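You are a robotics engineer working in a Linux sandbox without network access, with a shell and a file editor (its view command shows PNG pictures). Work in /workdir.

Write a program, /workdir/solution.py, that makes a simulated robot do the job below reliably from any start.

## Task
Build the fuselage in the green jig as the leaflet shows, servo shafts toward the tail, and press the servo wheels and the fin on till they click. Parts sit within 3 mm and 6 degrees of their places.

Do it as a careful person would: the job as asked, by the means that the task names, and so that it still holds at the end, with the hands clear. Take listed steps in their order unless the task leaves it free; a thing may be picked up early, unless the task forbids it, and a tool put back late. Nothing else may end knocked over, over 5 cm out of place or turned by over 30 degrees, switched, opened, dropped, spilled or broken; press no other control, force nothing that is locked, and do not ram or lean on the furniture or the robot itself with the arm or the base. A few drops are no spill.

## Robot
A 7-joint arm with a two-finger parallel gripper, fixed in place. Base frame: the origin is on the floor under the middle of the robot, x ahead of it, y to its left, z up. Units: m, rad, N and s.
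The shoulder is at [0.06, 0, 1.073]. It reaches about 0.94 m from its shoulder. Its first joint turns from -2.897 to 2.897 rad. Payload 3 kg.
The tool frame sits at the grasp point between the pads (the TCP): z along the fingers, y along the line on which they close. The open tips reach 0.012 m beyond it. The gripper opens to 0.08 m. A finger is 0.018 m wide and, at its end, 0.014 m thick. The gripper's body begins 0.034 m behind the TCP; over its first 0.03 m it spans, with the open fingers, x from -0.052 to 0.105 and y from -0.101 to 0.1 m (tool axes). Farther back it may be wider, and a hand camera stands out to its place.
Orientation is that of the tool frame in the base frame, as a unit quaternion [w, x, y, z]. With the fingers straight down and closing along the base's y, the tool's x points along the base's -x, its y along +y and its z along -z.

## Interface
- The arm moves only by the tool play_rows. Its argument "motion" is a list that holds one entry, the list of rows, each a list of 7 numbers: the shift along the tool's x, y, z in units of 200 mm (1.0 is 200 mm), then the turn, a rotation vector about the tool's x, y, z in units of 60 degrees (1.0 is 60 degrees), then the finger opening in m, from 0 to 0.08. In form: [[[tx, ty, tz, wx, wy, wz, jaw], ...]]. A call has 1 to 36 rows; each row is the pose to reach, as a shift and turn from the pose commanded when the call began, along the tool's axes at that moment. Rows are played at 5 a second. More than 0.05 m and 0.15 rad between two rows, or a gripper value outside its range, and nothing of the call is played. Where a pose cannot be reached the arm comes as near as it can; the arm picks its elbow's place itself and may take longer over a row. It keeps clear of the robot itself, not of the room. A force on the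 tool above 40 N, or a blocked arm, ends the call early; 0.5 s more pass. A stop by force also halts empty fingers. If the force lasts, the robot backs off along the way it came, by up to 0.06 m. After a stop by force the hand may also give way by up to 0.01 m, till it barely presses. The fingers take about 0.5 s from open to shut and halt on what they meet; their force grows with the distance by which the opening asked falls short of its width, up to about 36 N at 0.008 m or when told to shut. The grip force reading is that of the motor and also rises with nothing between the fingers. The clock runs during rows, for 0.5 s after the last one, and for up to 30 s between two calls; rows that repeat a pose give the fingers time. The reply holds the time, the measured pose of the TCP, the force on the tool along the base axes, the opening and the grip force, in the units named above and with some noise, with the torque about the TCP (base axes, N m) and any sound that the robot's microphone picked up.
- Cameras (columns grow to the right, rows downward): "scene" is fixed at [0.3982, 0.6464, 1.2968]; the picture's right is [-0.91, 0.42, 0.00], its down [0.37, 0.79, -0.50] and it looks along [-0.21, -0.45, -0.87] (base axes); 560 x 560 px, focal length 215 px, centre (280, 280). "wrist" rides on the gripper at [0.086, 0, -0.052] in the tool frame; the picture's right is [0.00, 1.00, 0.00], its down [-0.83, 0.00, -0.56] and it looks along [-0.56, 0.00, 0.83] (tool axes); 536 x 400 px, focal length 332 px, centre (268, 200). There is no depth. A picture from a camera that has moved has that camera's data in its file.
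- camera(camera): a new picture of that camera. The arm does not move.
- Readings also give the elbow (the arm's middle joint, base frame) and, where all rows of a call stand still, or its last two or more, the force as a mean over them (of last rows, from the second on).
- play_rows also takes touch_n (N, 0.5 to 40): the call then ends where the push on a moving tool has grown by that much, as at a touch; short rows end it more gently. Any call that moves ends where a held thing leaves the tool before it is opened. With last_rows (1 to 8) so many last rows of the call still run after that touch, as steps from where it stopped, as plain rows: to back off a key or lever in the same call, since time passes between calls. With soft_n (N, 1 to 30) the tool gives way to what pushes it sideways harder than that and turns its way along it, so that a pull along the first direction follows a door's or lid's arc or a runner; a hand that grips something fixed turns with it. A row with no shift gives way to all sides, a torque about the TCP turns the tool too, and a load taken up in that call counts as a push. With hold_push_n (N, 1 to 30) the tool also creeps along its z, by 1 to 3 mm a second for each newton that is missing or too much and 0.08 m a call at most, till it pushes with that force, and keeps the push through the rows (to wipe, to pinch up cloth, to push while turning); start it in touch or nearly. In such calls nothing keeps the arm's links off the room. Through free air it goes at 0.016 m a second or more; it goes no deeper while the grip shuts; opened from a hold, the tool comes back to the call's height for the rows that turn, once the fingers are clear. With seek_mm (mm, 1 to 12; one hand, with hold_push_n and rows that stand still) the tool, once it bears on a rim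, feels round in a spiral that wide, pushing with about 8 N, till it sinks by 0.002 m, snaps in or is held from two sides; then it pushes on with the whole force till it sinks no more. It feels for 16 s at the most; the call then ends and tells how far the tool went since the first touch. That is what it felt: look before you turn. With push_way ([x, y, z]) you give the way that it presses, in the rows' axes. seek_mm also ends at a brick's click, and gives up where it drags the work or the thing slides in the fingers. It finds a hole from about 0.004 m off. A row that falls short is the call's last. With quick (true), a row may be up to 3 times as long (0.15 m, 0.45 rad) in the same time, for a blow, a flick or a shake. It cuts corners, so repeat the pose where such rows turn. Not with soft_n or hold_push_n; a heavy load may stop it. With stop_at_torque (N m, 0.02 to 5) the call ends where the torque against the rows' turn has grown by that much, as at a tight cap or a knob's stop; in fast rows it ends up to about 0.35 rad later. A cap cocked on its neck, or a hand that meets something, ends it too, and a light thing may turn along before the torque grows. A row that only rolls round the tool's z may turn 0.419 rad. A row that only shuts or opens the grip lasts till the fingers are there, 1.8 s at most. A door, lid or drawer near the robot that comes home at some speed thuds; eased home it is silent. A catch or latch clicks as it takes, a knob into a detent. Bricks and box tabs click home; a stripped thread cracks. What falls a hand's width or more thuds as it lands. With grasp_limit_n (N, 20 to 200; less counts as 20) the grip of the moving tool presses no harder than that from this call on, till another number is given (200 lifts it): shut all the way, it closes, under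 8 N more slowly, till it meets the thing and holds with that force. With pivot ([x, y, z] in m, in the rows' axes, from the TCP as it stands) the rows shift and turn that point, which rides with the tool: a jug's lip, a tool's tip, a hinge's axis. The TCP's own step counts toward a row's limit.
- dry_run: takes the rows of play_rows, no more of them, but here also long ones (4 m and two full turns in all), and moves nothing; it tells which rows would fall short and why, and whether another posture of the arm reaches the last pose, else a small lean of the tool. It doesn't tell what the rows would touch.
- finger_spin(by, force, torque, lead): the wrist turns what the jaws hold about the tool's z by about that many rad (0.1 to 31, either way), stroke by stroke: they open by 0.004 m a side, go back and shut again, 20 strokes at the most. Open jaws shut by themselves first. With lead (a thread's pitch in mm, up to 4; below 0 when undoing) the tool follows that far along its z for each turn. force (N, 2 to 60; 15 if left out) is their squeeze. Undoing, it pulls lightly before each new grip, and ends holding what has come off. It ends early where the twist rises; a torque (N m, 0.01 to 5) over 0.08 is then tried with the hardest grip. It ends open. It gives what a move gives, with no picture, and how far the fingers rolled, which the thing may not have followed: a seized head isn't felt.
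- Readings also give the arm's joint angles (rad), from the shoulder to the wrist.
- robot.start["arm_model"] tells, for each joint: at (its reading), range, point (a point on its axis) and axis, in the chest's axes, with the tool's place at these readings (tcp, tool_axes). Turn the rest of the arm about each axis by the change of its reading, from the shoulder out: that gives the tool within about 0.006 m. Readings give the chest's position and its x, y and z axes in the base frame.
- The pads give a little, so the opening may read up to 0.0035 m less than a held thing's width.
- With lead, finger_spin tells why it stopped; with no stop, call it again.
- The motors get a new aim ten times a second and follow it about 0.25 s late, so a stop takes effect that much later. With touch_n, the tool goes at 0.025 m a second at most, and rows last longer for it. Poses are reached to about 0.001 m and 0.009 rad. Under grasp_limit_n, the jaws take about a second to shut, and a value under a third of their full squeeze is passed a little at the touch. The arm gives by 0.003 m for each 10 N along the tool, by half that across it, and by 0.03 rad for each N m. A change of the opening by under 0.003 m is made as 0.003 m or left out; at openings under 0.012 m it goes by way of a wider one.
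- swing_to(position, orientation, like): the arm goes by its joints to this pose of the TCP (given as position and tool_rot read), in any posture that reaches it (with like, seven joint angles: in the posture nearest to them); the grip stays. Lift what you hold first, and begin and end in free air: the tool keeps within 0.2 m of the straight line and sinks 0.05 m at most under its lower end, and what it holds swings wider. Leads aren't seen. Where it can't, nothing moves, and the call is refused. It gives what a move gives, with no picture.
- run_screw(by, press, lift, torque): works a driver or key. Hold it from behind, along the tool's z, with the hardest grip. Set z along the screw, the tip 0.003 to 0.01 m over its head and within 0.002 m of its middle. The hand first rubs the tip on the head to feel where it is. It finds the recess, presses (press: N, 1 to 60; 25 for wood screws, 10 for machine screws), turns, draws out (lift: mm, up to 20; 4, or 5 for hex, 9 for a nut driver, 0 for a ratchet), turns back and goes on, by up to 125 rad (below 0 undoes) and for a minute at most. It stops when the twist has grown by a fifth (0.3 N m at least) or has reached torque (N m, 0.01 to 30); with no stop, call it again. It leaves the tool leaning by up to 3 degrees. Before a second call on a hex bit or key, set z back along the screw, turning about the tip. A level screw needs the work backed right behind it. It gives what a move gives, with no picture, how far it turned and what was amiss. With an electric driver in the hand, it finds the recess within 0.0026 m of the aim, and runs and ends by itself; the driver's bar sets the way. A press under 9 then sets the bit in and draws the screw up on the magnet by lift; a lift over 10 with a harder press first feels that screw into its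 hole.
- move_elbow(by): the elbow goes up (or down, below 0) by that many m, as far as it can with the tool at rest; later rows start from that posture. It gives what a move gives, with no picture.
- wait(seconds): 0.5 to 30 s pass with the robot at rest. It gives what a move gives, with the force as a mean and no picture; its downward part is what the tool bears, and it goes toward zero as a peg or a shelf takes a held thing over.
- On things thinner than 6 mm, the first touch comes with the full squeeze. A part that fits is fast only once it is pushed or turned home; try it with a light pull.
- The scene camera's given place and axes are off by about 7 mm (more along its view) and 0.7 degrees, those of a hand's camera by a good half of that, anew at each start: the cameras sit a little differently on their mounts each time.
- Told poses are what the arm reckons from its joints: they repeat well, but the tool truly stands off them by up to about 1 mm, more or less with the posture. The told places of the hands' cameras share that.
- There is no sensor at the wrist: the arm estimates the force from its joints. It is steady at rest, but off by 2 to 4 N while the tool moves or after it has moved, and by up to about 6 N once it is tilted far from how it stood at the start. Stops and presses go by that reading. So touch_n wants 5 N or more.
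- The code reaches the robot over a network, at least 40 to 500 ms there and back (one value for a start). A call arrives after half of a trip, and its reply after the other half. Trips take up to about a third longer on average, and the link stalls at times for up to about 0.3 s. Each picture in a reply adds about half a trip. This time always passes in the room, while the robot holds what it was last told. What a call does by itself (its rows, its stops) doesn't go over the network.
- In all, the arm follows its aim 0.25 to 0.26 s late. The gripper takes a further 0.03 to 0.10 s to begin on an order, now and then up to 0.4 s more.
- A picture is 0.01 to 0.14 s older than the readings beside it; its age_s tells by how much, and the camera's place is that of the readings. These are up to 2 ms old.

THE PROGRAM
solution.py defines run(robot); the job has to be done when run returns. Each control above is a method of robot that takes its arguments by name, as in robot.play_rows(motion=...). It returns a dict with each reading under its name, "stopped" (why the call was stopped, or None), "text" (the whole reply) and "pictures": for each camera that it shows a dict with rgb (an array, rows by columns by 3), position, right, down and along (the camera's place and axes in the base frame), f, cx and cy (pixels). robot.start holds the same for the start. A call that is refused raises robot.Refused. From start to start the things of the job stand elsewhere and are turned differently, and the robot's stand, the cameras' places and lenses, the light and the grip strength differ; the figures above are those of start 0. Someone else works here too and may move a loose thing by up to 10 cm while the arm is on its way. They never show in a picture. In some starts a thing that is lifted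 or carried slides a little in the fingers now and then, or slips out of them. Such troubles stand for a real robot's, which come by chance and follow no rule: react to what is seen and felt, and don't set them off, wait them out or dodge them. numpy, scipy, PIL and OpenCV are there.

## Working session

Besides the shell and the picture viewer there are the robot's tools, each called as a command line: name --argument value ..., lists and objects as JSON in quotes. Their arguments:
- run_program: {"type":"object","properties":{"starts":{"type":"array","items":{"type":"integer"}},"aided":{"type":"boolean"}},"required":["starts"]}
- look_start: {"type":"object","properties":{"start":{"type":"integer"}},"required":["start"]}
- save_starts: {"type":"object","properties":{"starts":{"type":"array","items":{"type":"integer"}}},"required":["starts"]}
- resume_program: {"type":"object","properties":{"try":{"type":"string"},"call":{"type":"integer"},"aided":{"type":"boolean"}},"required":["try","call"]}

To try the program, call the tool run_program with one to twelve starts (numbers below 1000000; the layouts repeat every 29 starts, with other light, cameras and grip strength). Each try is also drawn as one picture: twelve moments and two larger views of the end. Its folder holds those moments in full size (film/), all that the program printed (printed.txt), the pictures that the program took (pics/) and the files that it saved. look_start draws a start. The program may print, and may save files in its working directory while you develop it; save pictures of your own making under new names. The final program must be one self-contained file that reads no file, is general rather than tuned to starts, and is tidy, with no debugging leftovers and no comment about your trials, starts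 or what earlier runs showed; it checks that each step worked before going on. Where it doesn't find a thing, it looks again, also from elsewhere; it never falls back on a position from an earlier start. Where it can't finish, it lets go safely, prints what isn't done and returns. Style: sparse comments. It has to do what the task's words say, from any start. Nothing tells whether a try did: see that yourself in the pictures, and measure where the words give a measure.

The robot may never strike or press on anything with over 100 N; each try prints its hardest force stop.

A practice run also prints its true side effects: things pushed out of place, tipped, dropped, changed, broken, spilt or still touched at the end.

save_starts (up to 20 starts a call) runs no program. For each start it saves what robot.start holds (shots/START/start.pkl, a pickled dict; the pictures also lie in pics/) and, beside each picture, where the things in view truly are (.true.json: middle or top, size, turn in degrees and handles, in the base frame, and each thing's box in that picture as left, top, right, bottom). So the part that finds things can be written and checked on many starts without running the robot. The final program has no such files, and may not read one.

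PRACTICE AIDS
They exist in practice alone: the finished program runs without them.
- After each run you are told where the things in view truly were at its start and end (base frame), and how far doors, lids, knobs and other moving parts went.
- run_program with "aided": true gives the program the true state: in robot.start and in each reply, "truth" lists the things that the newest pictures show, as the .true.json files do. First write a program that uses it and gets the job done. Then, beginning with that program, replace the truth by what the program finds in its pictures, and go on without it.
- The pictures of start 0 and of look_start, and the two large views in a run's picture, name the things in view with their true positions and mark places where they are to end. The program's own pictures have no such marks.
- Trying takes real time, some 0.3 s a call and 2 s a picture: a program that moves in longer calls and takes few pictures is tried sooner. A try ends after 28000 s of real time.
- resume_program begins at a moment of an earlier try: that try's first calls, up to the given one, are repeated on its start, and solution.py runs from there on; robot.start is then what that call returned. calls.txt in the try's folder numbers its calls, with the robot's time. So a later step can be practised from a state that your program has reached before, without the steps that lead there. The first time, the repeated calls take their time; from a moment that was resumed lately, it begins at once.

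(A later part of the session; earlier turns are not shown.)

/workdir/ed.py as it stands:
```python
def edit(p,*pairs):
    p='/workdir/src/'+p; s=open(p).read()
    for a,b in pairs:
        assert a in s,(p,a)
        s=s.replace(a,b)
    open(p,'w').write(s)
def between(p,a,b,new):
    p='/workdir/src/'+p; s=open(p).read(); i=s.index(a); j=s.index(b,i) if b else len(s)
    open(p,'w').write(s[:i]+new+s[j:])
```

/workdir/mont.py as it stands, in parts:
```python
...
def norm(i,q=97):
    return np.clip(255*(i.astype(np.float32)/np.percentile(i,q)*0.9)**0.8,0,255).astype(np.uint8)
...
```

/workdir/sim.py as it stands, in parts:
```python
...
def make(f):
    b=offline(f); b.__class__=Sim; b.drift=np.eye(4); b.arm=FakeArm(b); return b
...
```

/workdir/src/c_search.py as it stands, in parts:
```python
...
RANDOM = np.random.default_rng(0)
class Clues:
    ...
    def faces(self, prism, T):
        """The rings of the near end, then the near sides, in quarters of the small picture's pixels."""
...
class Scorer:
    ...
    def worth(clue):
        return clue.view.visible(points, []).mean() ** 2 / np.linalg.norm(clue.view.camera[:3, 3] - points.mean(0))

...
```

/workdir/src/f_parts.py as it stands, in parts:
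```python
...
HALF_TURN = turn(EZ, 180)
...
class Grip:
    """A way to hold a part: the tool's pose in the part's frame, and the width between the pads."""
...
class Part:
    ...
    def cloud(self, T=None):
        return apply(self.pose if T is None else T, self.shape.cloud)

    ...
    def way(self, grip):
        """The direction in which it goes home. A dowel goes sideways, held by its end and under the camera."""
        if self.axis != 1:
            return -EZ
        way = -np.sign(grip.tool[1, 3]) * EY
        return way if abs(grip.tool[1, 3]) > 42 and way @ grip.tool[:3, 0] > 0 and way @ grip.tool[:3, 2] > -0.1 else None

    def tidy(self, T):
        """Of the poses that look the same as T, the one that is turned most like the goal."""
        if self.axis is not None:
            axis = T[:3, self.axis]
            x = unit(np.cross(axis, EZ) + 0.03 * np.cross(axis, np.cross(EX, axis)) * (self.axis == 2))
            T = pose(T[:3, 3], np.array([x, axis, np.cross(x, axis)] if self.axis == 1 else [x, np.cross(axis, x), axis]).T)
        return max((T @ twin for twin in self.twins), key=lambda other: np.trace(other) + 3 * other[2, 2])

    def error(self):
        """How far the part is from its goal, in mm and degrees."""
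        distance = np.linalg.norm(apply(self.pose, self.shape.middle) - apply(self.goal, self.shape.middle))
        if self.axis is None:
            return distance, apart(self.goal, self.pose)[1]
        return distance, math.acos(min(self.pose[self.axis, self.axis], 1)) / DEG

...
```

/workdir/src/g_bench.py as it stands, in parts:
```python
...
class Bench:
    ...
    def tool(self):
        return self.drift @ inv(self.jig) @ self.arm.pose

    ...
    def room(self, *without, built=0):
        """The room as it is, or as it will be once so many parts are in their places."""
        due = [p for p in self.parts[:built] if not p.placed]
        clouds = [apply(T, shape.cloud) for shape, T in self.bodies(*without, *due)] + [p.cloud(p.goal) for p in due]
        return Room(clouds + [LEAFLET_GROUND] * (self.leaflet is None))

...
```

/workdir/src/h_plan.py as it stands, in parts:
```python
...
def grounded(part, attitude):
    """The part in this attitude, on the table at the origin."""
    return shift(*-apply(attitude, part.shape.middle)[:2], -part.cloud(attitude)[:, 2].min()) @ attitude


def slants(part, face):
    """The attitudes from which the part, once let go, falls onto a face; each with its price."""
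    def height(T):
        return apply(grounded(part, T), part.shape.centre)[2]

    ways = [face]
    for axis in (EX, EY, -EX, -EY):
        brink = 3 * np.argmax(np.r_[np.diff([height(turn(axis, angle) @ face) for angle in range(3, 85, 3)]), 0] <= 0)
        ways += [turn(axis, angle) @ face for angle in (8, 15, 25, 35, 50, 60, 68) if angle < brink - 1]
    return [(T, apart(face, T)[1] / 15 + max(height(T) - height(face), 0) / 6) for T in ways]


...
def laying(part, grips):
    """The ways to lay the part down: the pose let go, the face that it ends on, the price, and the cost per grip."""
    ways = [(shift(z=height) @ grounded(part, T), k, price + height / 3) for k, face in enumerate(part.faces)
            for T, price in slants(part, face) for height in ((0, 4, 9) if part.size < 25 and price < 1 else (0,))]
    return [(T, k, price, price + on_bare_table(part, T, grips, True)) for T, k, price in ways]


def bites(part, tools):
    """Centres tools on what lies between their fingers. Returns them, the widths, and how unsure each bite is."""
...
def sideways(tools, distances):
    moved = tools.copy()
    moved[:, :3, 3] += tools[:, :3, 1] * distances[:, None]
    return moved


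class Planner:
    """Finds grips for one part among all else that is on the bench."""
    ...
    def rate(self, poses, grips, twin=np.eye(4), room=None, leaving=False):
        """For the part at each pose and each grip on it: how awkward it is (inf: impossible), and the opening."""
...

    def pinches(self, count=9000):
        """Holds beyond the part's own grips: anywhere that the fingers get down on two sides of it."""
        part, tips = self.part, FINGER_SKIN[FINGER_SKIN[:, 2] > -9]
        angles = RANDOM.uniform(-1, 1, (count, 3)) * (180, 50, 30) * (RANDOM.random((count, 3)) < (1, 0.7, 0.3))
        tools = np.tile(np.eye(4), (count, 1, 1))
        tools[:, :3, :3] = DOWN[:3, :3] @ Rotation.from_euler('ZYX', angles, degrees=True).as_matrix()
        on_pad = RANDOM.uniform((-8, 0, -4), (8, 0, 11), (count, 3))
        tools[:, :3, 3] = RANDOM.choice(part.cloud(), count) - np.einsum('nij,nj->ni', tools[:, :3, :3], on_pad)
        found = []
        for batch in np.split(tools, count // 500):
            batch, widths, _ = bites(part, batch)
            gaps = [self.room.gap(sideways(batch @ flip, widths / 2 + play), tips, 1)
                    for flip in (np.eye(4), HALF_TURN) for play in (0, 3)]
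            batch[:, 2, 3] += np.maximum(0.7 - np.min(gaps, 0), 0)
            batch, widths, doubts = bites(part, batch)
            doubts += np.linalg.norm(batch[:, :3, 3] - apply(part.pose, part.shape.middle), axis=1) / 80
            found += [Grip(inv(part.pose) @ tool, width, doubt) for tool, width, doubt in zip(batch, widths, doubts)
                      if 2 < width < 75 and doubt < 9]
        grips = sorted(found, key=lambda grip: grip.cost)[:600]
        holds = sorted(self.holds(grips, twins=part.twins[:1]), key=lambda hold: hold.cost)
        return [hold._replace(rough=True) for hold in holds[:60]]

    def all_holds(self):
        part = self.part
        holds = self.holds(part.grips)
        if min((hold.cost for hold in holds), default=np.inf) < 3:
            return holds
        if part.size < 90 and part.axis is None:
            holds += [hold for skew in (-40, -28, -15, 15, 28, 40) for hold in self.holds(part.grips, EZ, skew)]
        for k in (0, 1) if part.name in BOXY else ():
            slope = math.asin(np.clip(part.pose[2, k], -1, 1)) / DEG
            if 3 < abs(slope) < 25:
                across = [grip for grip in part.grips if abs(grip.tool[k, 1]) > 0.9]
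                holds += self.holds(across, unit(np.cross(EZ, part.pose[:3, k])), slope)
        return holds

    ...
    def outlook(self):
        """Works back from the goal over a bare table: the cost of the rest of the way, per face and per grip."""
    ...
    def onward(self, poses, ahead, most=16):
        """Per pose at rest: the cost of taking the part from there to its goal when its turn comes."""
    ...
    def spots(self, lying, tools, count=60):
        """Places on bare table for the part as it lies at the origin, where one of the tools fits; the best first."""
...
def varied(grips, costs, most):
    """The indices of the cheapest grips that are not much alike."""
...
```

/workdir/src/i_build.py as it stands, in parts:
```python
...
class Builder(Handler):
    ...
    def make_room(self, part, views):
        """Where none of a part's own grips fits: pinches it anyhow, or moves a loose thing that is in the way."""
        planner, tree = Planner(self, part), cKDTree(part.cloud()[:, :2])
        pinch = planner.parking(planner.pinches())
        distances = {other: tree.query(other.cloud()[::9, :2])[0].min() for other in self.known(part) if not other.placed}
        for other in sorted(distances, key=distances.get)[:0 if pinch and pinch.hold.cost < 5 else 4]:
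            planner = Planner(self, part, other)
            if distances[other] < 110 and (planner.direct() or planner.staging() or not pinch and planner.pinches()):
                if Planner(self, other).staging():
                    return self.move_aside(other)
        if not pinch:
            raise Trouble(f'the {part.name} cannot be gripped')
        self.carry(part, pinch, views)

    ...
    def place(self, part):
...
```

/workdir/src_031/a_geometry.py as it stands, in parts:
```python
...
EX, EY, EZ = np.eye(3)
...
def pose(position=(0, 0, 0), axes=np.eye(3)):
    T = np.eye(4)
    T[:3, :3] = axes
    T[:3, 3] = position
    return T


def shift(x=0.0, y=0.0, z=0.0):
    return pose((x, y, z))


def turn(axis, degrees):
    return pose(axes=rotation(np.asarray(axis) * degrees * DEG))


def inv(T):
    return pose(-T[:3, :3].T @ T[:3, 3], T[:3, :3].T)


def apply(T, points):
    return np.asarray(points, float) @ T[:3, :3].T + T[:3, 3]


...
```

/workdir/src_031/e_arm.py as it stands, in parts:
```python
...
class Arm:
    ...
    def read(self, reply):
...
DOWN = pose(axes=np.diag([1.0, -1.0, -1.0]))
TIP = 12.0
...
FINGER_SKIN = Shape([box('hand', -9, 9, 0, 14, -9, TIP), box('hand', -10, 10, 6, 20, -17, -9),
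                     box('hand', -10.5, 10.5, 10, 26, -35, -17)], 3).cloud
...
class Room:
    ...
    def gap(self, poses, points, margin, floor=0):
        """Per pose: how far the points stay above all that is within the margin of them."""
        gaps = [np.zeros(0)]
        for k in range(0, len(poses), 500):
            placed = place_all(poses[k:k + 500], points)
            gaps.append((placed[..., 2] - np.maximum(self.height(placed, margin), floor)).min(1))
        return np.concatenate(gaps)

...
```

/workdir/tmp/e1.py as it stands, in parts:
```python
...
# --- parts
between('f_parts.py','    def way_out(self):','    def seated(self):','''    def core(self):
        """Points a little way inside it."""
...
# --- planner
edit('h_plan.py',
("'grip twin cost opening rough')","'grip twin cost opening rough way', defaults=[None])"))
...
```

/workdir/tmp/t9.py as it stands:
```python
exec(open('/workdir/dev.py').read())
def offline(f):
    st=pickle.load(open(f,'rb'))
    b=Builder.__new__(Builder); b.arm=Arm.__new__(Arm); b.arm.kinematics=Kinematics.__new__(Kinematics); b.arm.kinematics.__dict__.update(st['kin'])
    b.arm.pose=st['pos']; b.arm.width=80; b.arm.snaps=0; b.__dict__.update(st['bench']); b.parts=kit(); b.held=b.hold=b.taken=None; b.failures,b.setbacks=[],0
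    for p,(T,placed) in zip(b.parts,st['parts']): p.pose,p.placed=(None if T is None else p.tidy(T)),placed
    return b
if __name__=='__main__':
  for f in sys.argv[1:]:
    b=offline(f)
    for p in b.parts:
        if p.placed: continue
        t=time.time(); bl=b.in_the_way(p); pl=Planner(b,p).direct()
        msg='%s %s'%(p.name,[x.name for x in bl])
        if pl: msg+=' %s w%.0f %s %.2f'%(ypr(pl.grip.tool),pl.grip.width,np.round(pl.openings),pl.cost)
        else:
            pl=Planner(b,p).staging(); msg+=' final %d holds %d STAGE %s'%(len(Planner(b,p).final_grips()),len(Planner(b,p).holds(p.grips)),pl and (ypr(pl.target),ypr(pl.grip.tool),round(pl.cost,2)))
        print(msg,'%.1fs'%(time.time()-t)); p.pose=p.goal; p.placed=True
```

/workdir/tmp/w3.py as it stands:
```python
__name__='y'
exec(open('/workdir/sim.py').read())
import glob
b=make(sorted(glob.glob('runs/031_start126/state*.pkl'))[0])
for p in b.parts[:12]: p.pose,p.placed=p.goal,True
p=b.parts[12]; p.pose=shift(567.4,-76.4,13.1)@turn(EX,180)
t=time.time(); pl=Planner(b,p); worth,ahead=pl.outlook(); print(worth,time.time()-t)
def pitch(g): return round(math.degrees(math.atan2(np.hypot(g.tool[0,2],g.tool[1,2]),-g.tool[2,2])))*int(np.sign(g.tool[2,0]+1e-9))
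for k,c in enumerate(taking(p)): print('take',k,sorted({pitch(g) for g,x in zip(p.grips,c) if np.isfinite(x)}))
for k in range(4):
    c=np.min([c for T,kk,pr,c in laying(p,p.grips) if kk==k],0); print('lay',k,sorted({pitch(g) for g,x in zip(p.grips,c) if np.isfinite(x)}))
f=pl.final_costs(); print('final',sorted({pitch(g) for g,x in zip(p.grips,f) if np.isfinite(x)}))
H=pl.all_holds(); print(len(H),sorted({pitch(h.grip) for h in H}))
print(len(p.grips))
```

```bash
cd /workdir; python3 - <<'E'
from ed import *
edit('h_plan.py',('brink = 3 * np.argmax(','brink = 3 + 3 * np.argmax('),('if angle < brink - 1]','if angle < brink - 2]'))
E
export OMP_NUM_THREADS=1 PYTHONWARNINGS=ignore; python3 tmp/w3.py | head -1
(timeout 500 python3 tmp/s5.py 031:126:12:805 031:128:13:753 031:129:12:847 > tmp/o1.txt 2>&1 &
timeout 500 python3 tmp/s5.py  031:131:12:634 031:133:12:797 031:134:12:760  > tmp/o2.txt 2>&1; wait); cat tmp/o1.txt tmp/o2.txt
```

```text
[np.float64(2.983989611871986), np.float64(3.8093325304677137), np.float64(6.543504859638713), np.float64(15.430238545526072)] 10.664175271987915
031:126:12:805 servo wheel (567.2 -76.5 -1.1 | -5.3 1.3 0.6) -> (567.4 -76.4 13.1 | 179.3 0.0 180.0) 0.47 0.86 0.81 1s
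   aside servo wheel (-80.0 -165.5 20.6|0.0 0.0 98.0) (0.0 -1.8 -6.5|90.0 -30.0 0.0) 21 35.00 35.00 False None 3.40 17.88
   plan servo wheel (230.5 17.0 74.0|0.0 0.0 0.0) (4.5 2.6 10.2|30.0 60.0 180.0) 21 35.00 35.00 False None 3.13 6.19
   ! unreachable (-80.0 -175.7 45.7 | 90.0 -30.0 -180.0) q4 2.30
   ! unreachable (-80.0 -175.7 33.7 | 90.0 -30.0 -180.0) q4 2.47
   ! unreachable (-80.0 -175.7 16.6 | 90.0 -30.0 -180.0) q4 2.45
   ! unreachable (-80.0 -175.7 41.6 | 90.0 -30.0 -180.0) q4 2.43
   no low way 
   True 18s
031:128:13:753 servo wheel (329.4 -3.8 11.0 | 132.8 -0.4 -0.7) -> (329.7 -3.6 28.2 | -34.6 -1.0 176.7) 0.41 0.82 0.74 1s
   TROUBLE the servo wheel cannot be gripped  
   False 91s
031:129:12:847 servo wheel (297.4 -24.2 11.5 | 3.2 -3.0 -2.1) -> (297.2 -23.5 25.0 | -151.5 0.0 -180.0) 0.43 0.86 0.77 1s
   aside servo wheel (-80.0 -155.0 9.0|-150.0 0.0 180.0) (-2.8 -12.6 -7.4|79.9 15.7 4.0) 8.00 22.00 22.00 True None 5.47 22.53
   no low way
   aside servo wheel (-65.0 -120.5 11.6|0.0 0.0 98.0) (0.0 3.4 -6.2|-90.0 50.0 0.0) 21 35.00 35.00 False None 5.08 14.72
   plan servo wheel (230.5 17.0 74.0|0.0 0.0 0.0) (6.0 3.5 11.2|30.0 60.0 180.0) 21 35.00 35.00 False None 2.82 5.82
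   ! unreachable (-65.0 -131.7 47.4 | 90.0 -30.0 -180.0) q4 2.34
   ! unreachable (-65.0 -131.7 35.4 | 90.0 -30.0 -180.0) q4 2.52
   ! unreachable (-65.0 -131.7 42.4 | 90.0 -30.0 -180.0) q4 2.33 
   True 26s
031:131:12:634 servo wheel (409.7 -62.7 -0.0 | 19.6 -0.0 0.0) -> (410.2 -59.9 11.8 | 6.2 0.2 162.3) 0.50 0.24 0.60 2s
   TROUBLE the servo wheel cannot be gripped 
   aside tailplane (410.0 -185.0 14.0|90.0 0.0 0.0) (0.0 -2.1 7.7|-90.0 15.0 180.0) 58 72.00 72.00 False None 0.94 5.00
   aside servo wheel (-65.0 -165.5 11.6|0.0 0.0 98.0) (-0.1 4.4 -13.9|96.9 -40.4 -2.1) 7.00 21.00 21.00 True None 11.78 23.05
   aside servo wheel (-63.5 -107.4 2.7|-30.0 0.0 41.0) (0.0 9.4 10.6|-90.0 -70.0 180.0) 21 35.00 35.00 False None 2.34 7.01
   plan servo wheel (230.5 17.0 74.0|0.0 0.0 0.0) (-2.0 3.5 14.1|-60.0 -30.0 180.0) 21 35.00 35.00 False None 1.27 2.01 
   True 105s
031:133:12:797 servo wheel (376.8 -65.4 13.3 | 17.6 16.6 -116.2) -> (376.6 -65.7 13.7 | 38.1 -26.2 -120.2) 0.39 0.27 0.50 2s
   aside servo wheel (-98.4 26.9 13.6|-120.0 0.0 -120.0) (1.7 -12.1 0.2|138.0 62.0 33.8) 21.00 43.00 35.00 True None 4.47 25.79
   aside servo wheel (-109.5 114.7 10.4|-120.0 0.0 172.0) (0.0 0.0 -3.6|-90.0 0.0 0.0) 21 35.00 35.00 False None 2.49 19.19
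   TROUBLE math domain error Traceback (most recent call last): /   File "/workdir/src/i_build.py", line 477, in attempt /     step(*arguments) /     ~~~~^^^^^^^^^^^^ /   File "/workdir/src/ 
   False 57s
031:134:12:760 servo wheel (406.3 -59.7 2.9 | -133.9 16.5 -13.0) -> (406.3 -59.7 2.9 | -4.8 0.1 20.6) 0.78 0.38 0.94 1s
   TROUBLE the servo wheel cannot be gripped  
   False 82s
```

```bash
cd /workdir; python3 - <<'E'
from ed import *
edit('f_parts.py',('math.acos(min(self.pose[self.axis, self.axis], 1))','math.acos(np.clip(self.pose[self.axis, self.axis], -1, 1))'))
between('h_plan.py','    def pinches(self','    def all_holds','''    def chance_grips(self, count=500):
        """Grips found by dropping the fingers at random on two sides of the part, as far as there is room."""
        part, tips = self.part, FINGER_SKIN[FINGER_SKIN[:, 2] > -9]
        angles = RANDOM.uniform(-1, 1, (count, 3)) * (180, 50, 30) * (RANDOM.random((count, 3)) < (1, 0.7, 0.3))
        tools = np.tile(np.eye(4), (count, 1, 1))
        tools[:, :3, :3] = DOWN[:3, :3] @ Rotation.from_euler('ZYX', angles, degrees=True).as_matrix()
        on_pad = RANDOM.uniform((-9, 0, -2), (9, 0, TIP), (count, 3))
        tools[:, :3, 3] = RANDOM.choice(part.cloud(), count) - np.einsum('nij,nj->ni', tools[:, :3, :3], on_pad)
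        tools, widths, _ = bites(part, tools)
        gaps = [self.room.gap(sideways(tools @ flip, widths / 2 + play), tips, 1)
                for flip in (np.eye(4), HALF_TURN) for play in (0, 3)]
        tools[:, 2, 3] += np.maximum(0.7 - np.min(gaps, 0), 0)
        tools, widths, doubts = bites(part, tools)
        doubts += np.linalg.norm(tools[:, :3, 3] - apply(part.pose, part.shape.middle), axis=1) / 80
        return [Grip(inv(part.pose) @ tool, width, doubt) for tool, width, doubt in zip(tools, widths, doubts)
                if 2 < width < 75 and doubt < 10]

    def pinches(self, rounds=6):
        """Holds beyond the part's own grips. They only serve to get it to a better place."""
        holds = []
        for _ in range(rounds):
            grips = sorted((grip for _ in range(18) for grip in self.chance_grips()), key=lambda grip: grip.cost)
            holds += self.holds(grips[:700], twins=self.part.twins[:1])
            if sum(hold.cost < 5 for hold in holds) > 5:
                break
        return [hold._replace(rough=True) for hold in sorted(holds, key=lambda hold: hold.cost)[:60]]

''')
edit('i_build.py',('not pinch and planner.pinches())','not pinch and planner.pinches(2))'))
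E
export OMP_NUM_THREADS=1 PYTHONWARNINGS=ignore
(timeout 500 python3 tmp/s5.py 031:125:12:688 031:133:12:797 031:124:13:871 > tmp/o1.txt 2>&1 &
timeout 500 python3 tmp/s5.py  031:131:12:634  031:134:12:760  > tmp/o2.txt 2>&1; wait); cat tmp/o1.txt tmp/o2.txt | grep -v unreach; python3 sim.py 7 19
```

```text
031:125:12:688 servo wheel (404.9 -65.5 4.4 | 1.4 0.1 -51.3) -> (404.9 -65.5 4.4 | 1.3 -0.0 -51.3) 0.57 0.14 0.62 1s
   aside servo wheel (444.0 115.6 1.1|-120.0 0.0 -15.0) (0.1 -13.4 20.4|86.1 -63.6 -176.9) 18.00 40.00 32.00 True None 7.84 13.89
   plan servo wheel (230.5 17.0 74.0|0.0 0.0 0.0) (0.0 0.0 15.2|90.0 0.0 180.0) 21 35.00 35.00 False None 0.98 0.98 
   True 28s
031:133:12:797 servo wheel (376.8 -65.4 13.3 | 17.6 16.6 -116.2) -> (376.6 -65.6 13.6 | 38.1 -26.3 -119.8) 0.40 0.26 0.50 2s
   aside servo wheel (-96.6 41.0 12.6|-120.0 0.0 -155.0) (5.9 -16.0 1.2|118.6 38.0 8.4) 20.00 34.00 34.00 True None 6.96 25.71
   no low way
   aside servo wheel (-95.0 40.0 9.0|-120.0 0.0 180.0) (0.0 0.0 -3.6|-150.0 0.0 0.0) 21 35.00 35.00 False None 2.49 18.32
   aside servo wheel (-95.5 40.3 10.4|-120.0 0.0 -172.0) (0.0 6.8 -5.0|-90.0 -10.0 0.0) 21 35.00 35.00 False None 3.01 19.22
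   aside servo wheel (-95.0 25.0 9.0|-120.0 0.0 180.0) (0.0 0.0 -3.6|-150.0 0.0 0.0) 21 35.00 35.00 False None 2.49 18.32
   aside servo wheel (-109.5 99.7 10.4|-120.0 0.0 172.0) (4.0 6.9 -5.3|-120.0 -5.0 0.0) 21 35.00 35.00 False None 3.14 19.91
   aside servo wheel (-65.0 164.5 11.6|0.0 0.0 98.0) (0.0 3.4 -6.2|-90.0 50.0 0.0) 21 35.00 35.00 False None 5.08 14.85
   plan servo wheel (230.5 17.0 74.0|0.0 0.0 0.0) (6.0 3.5 11.2|-150.0 -60.0 180.0) 21 35.00 35.00 False None 2.75 5.69 
   True 128s
031:124:13:871 servo wheel (312.6 -20.3 18.7 | -17.4 21.6 -38.6) -> (312.6 -20.3 18.7 | -18.5 20.8 -39.0) 0.72 0.92 1.09 1s
   aside servo wheel (-20.6 -199.0 1.1|-150.0 0.0 -15.0) (-0.6 -15.9 12.1|-93.4 39.9 178.7) 21.00 27.00 35.00 True None 3.36 7.99
   plan servo wheel (230.5 -17.0 74.0|0.0 0.0 0.0) (0.0 0.0 15.2|90.0 0.0 180.0) 21 35.00 35.00 False None 0.98 0.98 
   True 20s
031:131:12:634 servo wheel (409.7 -62.7 -0.0 | 19.6 -0.0 0.0) -> (410.2 -59.9 11.8 | 6.2 0.2 162.3) 0.50 0.24 0.60 2s
   TROUBLE the servo wheel cannot be gripped 
   aside servo wheel (-22.2 -143.9 11.6|150.0 0.0 98.0) (-0.0 4.3 -14.1|98.2 -45.7 -2.6) 8.00 22.00 22.00 True None 12.74 22.47
   plan servo wheel (230.5 17.0 74.0|0.0 0.0 0.0) (6.0 3.5 11.2|30.0 60.0 180.0) 21 35.00 35.00 False None 1.80 4.86 
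   True 72s
031:134:12:760 servo wheel (406.3 -59.7 2.9 | -133.9 16.5 -13.0) -> (406.3 -59.7 2.9 | -4.8 0.1 20.6) 0.78 0.38 0.94 1s
   TROUBLE the servo wheel cannot be gripped  
   False 168s
7 56s
   aside boom (475.0 190.0 8.0|180.0 0.0 0.0) (-85.0 0.0 6.0|0.0 0.0 180.0) 10 24.00 24.00 False None 1.44 5.09
   aside servo plate (-80.0 -110.0 1.5|-150.0 0.0 0.0) (0.0 20.0 11.1|-90.0 0.0 180.0) 52 66.00 66.00 False [26.0, 0.0, 0.0] 3.91 7.71
19 149s
   aside receiver (430.0 115.0 8.0|120.0 0.0 90.0) (0.0 9.0 0.0|-90.0 90.0 0.0) 26.00 40.00 40.00 False None 0.49 9.27
   aside receiver (445.0 100.0 21.9|-30.0 0.0 8.0) (0.0 11.5 9.6|90.0 50.0 180.0) 26.00 40.00 40.00 False None 1.96 6.76
   aside servo (100.0 -110.0 16.0|-150.0 0.0 0.0) (0.0 0.0 14.7|-90.0 0.0 180.0) 22.80 36.80 36.80 True None 2.24 5.63
   TROUBLE the servo wheel cannot be gripped 
   FAILED servo wheel (381.9 333.2 25.7 | 18.8 53.8 53.7)
   aside hatch (-50.0 -170.0 5.0|90.0 0.0 0.0) (-2.1 0.0 17.6|180.0 20.0 180.0) 36 50.00 50.00 True None 2.58 5.25
```

```bash
cd /workdir; cat > tmp/w4.py <<'E'
__name__='y'
exec(open('/workdir/sim.py').read())
import glob
b=make([f for f in sorted(glob.glob('runs/031_start133/state*.pkl')) if int(f[-8:-4])<797][-1])
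p=b.parts[12]; p.pose=p.tidy(shift(-95,40,9)@turn(EX,180))
pl=Planner(b,p); worth,ahead=pl.outlook(); holds=pl.all_holds(); part=p; grips=p.grips
index, so_far = [grips.index(hold.grip) for hold in holds], np.array([hold.cost for hold in holds])
layings = [(T, grounded(part, part.faces[k]), price, so_far + costs[index] + worth[k]) for T, k, price, costs in laying(part, grips)]
for T, rest, price, costs in sorted(layings, key=lambda way: way[-1].min())[:5]:
    mine = [holds[k] for k in varied([hold.grip for hold in holds], costs, 16)]
    places, crowding = pl.spots(T, np.array([hold.grip.tool for hold in mine[:6]]))
    on=pl.onward(places @ rest, ahead)
    c,_=pl.rate(places@T,[h.grip for h in mine],leaving=True)
    print(ypr(T),'%.1f'%costs.min(),len(mine),[round(h.cost,1) for h in mine[:4]],len(places),'onward',np.isfinite(on).sum(),on.min().round(1),'fit',np.isfinite(c).any(1).sum(),c.min().round(1))
print(sorted({(round(math.degrees(math.acos(h.grip.tool[2,2])))) for h in holds}))
E
export OMP_NUM_THREADS=1 PYTHONWARNINGS=ignore; python3 tmp/w4.py
```

```text
(0.0 0.0 9.0 | 0.0 0.0 180.0) 18.3 16 [np.float64(2.5), np.float64(2.5), np.float64(2.5), np.float64(2.5)] 60 onward 60 15.4 fit 58 0.4
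(0.0 -0.6 10.4 | 0.0 0.0 -172.0) 19.1 16 [np.float64(2.5), np.float64(2.5), np.float64(3.0), np.float64(3.0)] 60 onward 38 18.8 fit 52 0.0
(0.6 0.0 10.4 | 0.0 8.0 180.0) 19.1 16 [np.float64(2.5), np.float64(2.5), np.float64(3.0), np.float64(3.0)] 60 onward 37 18.1 fit 53 0.0
(0.0 0.6 10.4 | 0.0 0.0 172.0) 19.1 16 [np.float64(2.5), np.float64(2.5), np.float64(3.0), np.float64(3.0)] 60 onward 39 18.4 fit 52 0.0
(-0.6 0.0 10.4 | 0.0 -8.0 180.0) 19.1 16 [np.float64(2.5), np.float64(2.5), np.float64(3.0), np.float64(3.0)] 60 onward 37 15.4 fit 46 0.0
[0, 5, 10, 15, 20, 25]
```

```bash
cd /workdir && ls && wc -l src/*.py && cat tmp/w4.py
```

```text
__pycache__
ba.py
build.py
dev.py
ed.py
fin.py
hist.py
lay
lg.sh
lib0.py
meas.py
mont.py
pfit.py
pics
runs
shots
show.py
sim.py
sm.py
solution.py
src
src_015
src_020
src_028
src_029
src_031
start0
tmp
top.py
tr.py
   246 src/a_geometry.py
   121 src/b_models.py
   154 src/c_edges.py
   364 src/c_search.py
   100 src/d_jig.py
   230 src/e_arm.py
   198 src/f_parts.py
   342 src/g_bench.py
   337 src/h_plan.py
   532 src/i_build.py
    88 src/z_dev.py
  2712 total
__name__='y'
exec(open('/workdir/sim.py').read())
import glob
b=make([f for f in sorted(glob.glob('runs/031_start133/state*.pkl')) if int(f[-8:-4])<797][-1])
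p=b.parts[12]; p.pose=p.tidy(shift(-95,40,9)@turn(EX,180))
pl=Planner(b,p); worth,ahead=pl.outlook(); holds=pl.all_holds(); part=p; grips=p.grips
index, so_far = [grips.index(hold.grip) for hold in holds], np.array([hold.cost for hold in holds])
layings = [(T, grounded(part, part.faces[k]), price, so_far + costs[index] + worth[k]) for T, k, price, costs in laying(part, grips)]
for T, rest, price, costs in sorted(layings, key=lambda way: way[-1].min())[:5]:
    mine = [holds[k] for k in varied([hold.grip for hold in holds], costs, 16)]
    places, crowding = pl.spots(T, np.array([hold.grip.tool for hold in mine[:6]]))
    on=pl.onward(places @ rest, ahead)
    c,_=pl.rate(places@T,[h.grip for h in mine],leaving=True)
    print(ypr(T),'%.1f'%costs.min(),len(mine),[round(h.cost,1) for h in mine[:4]],len(places),'onward',np.isfinite(on).sum(),on.min().round(1),'fit',np.isfinite(c).any(1).sum(),c.min().round(1))
print(sorted({(round(math.degrees(math.acos(h.grip.tool[2,2])))) for h in holds}))
```

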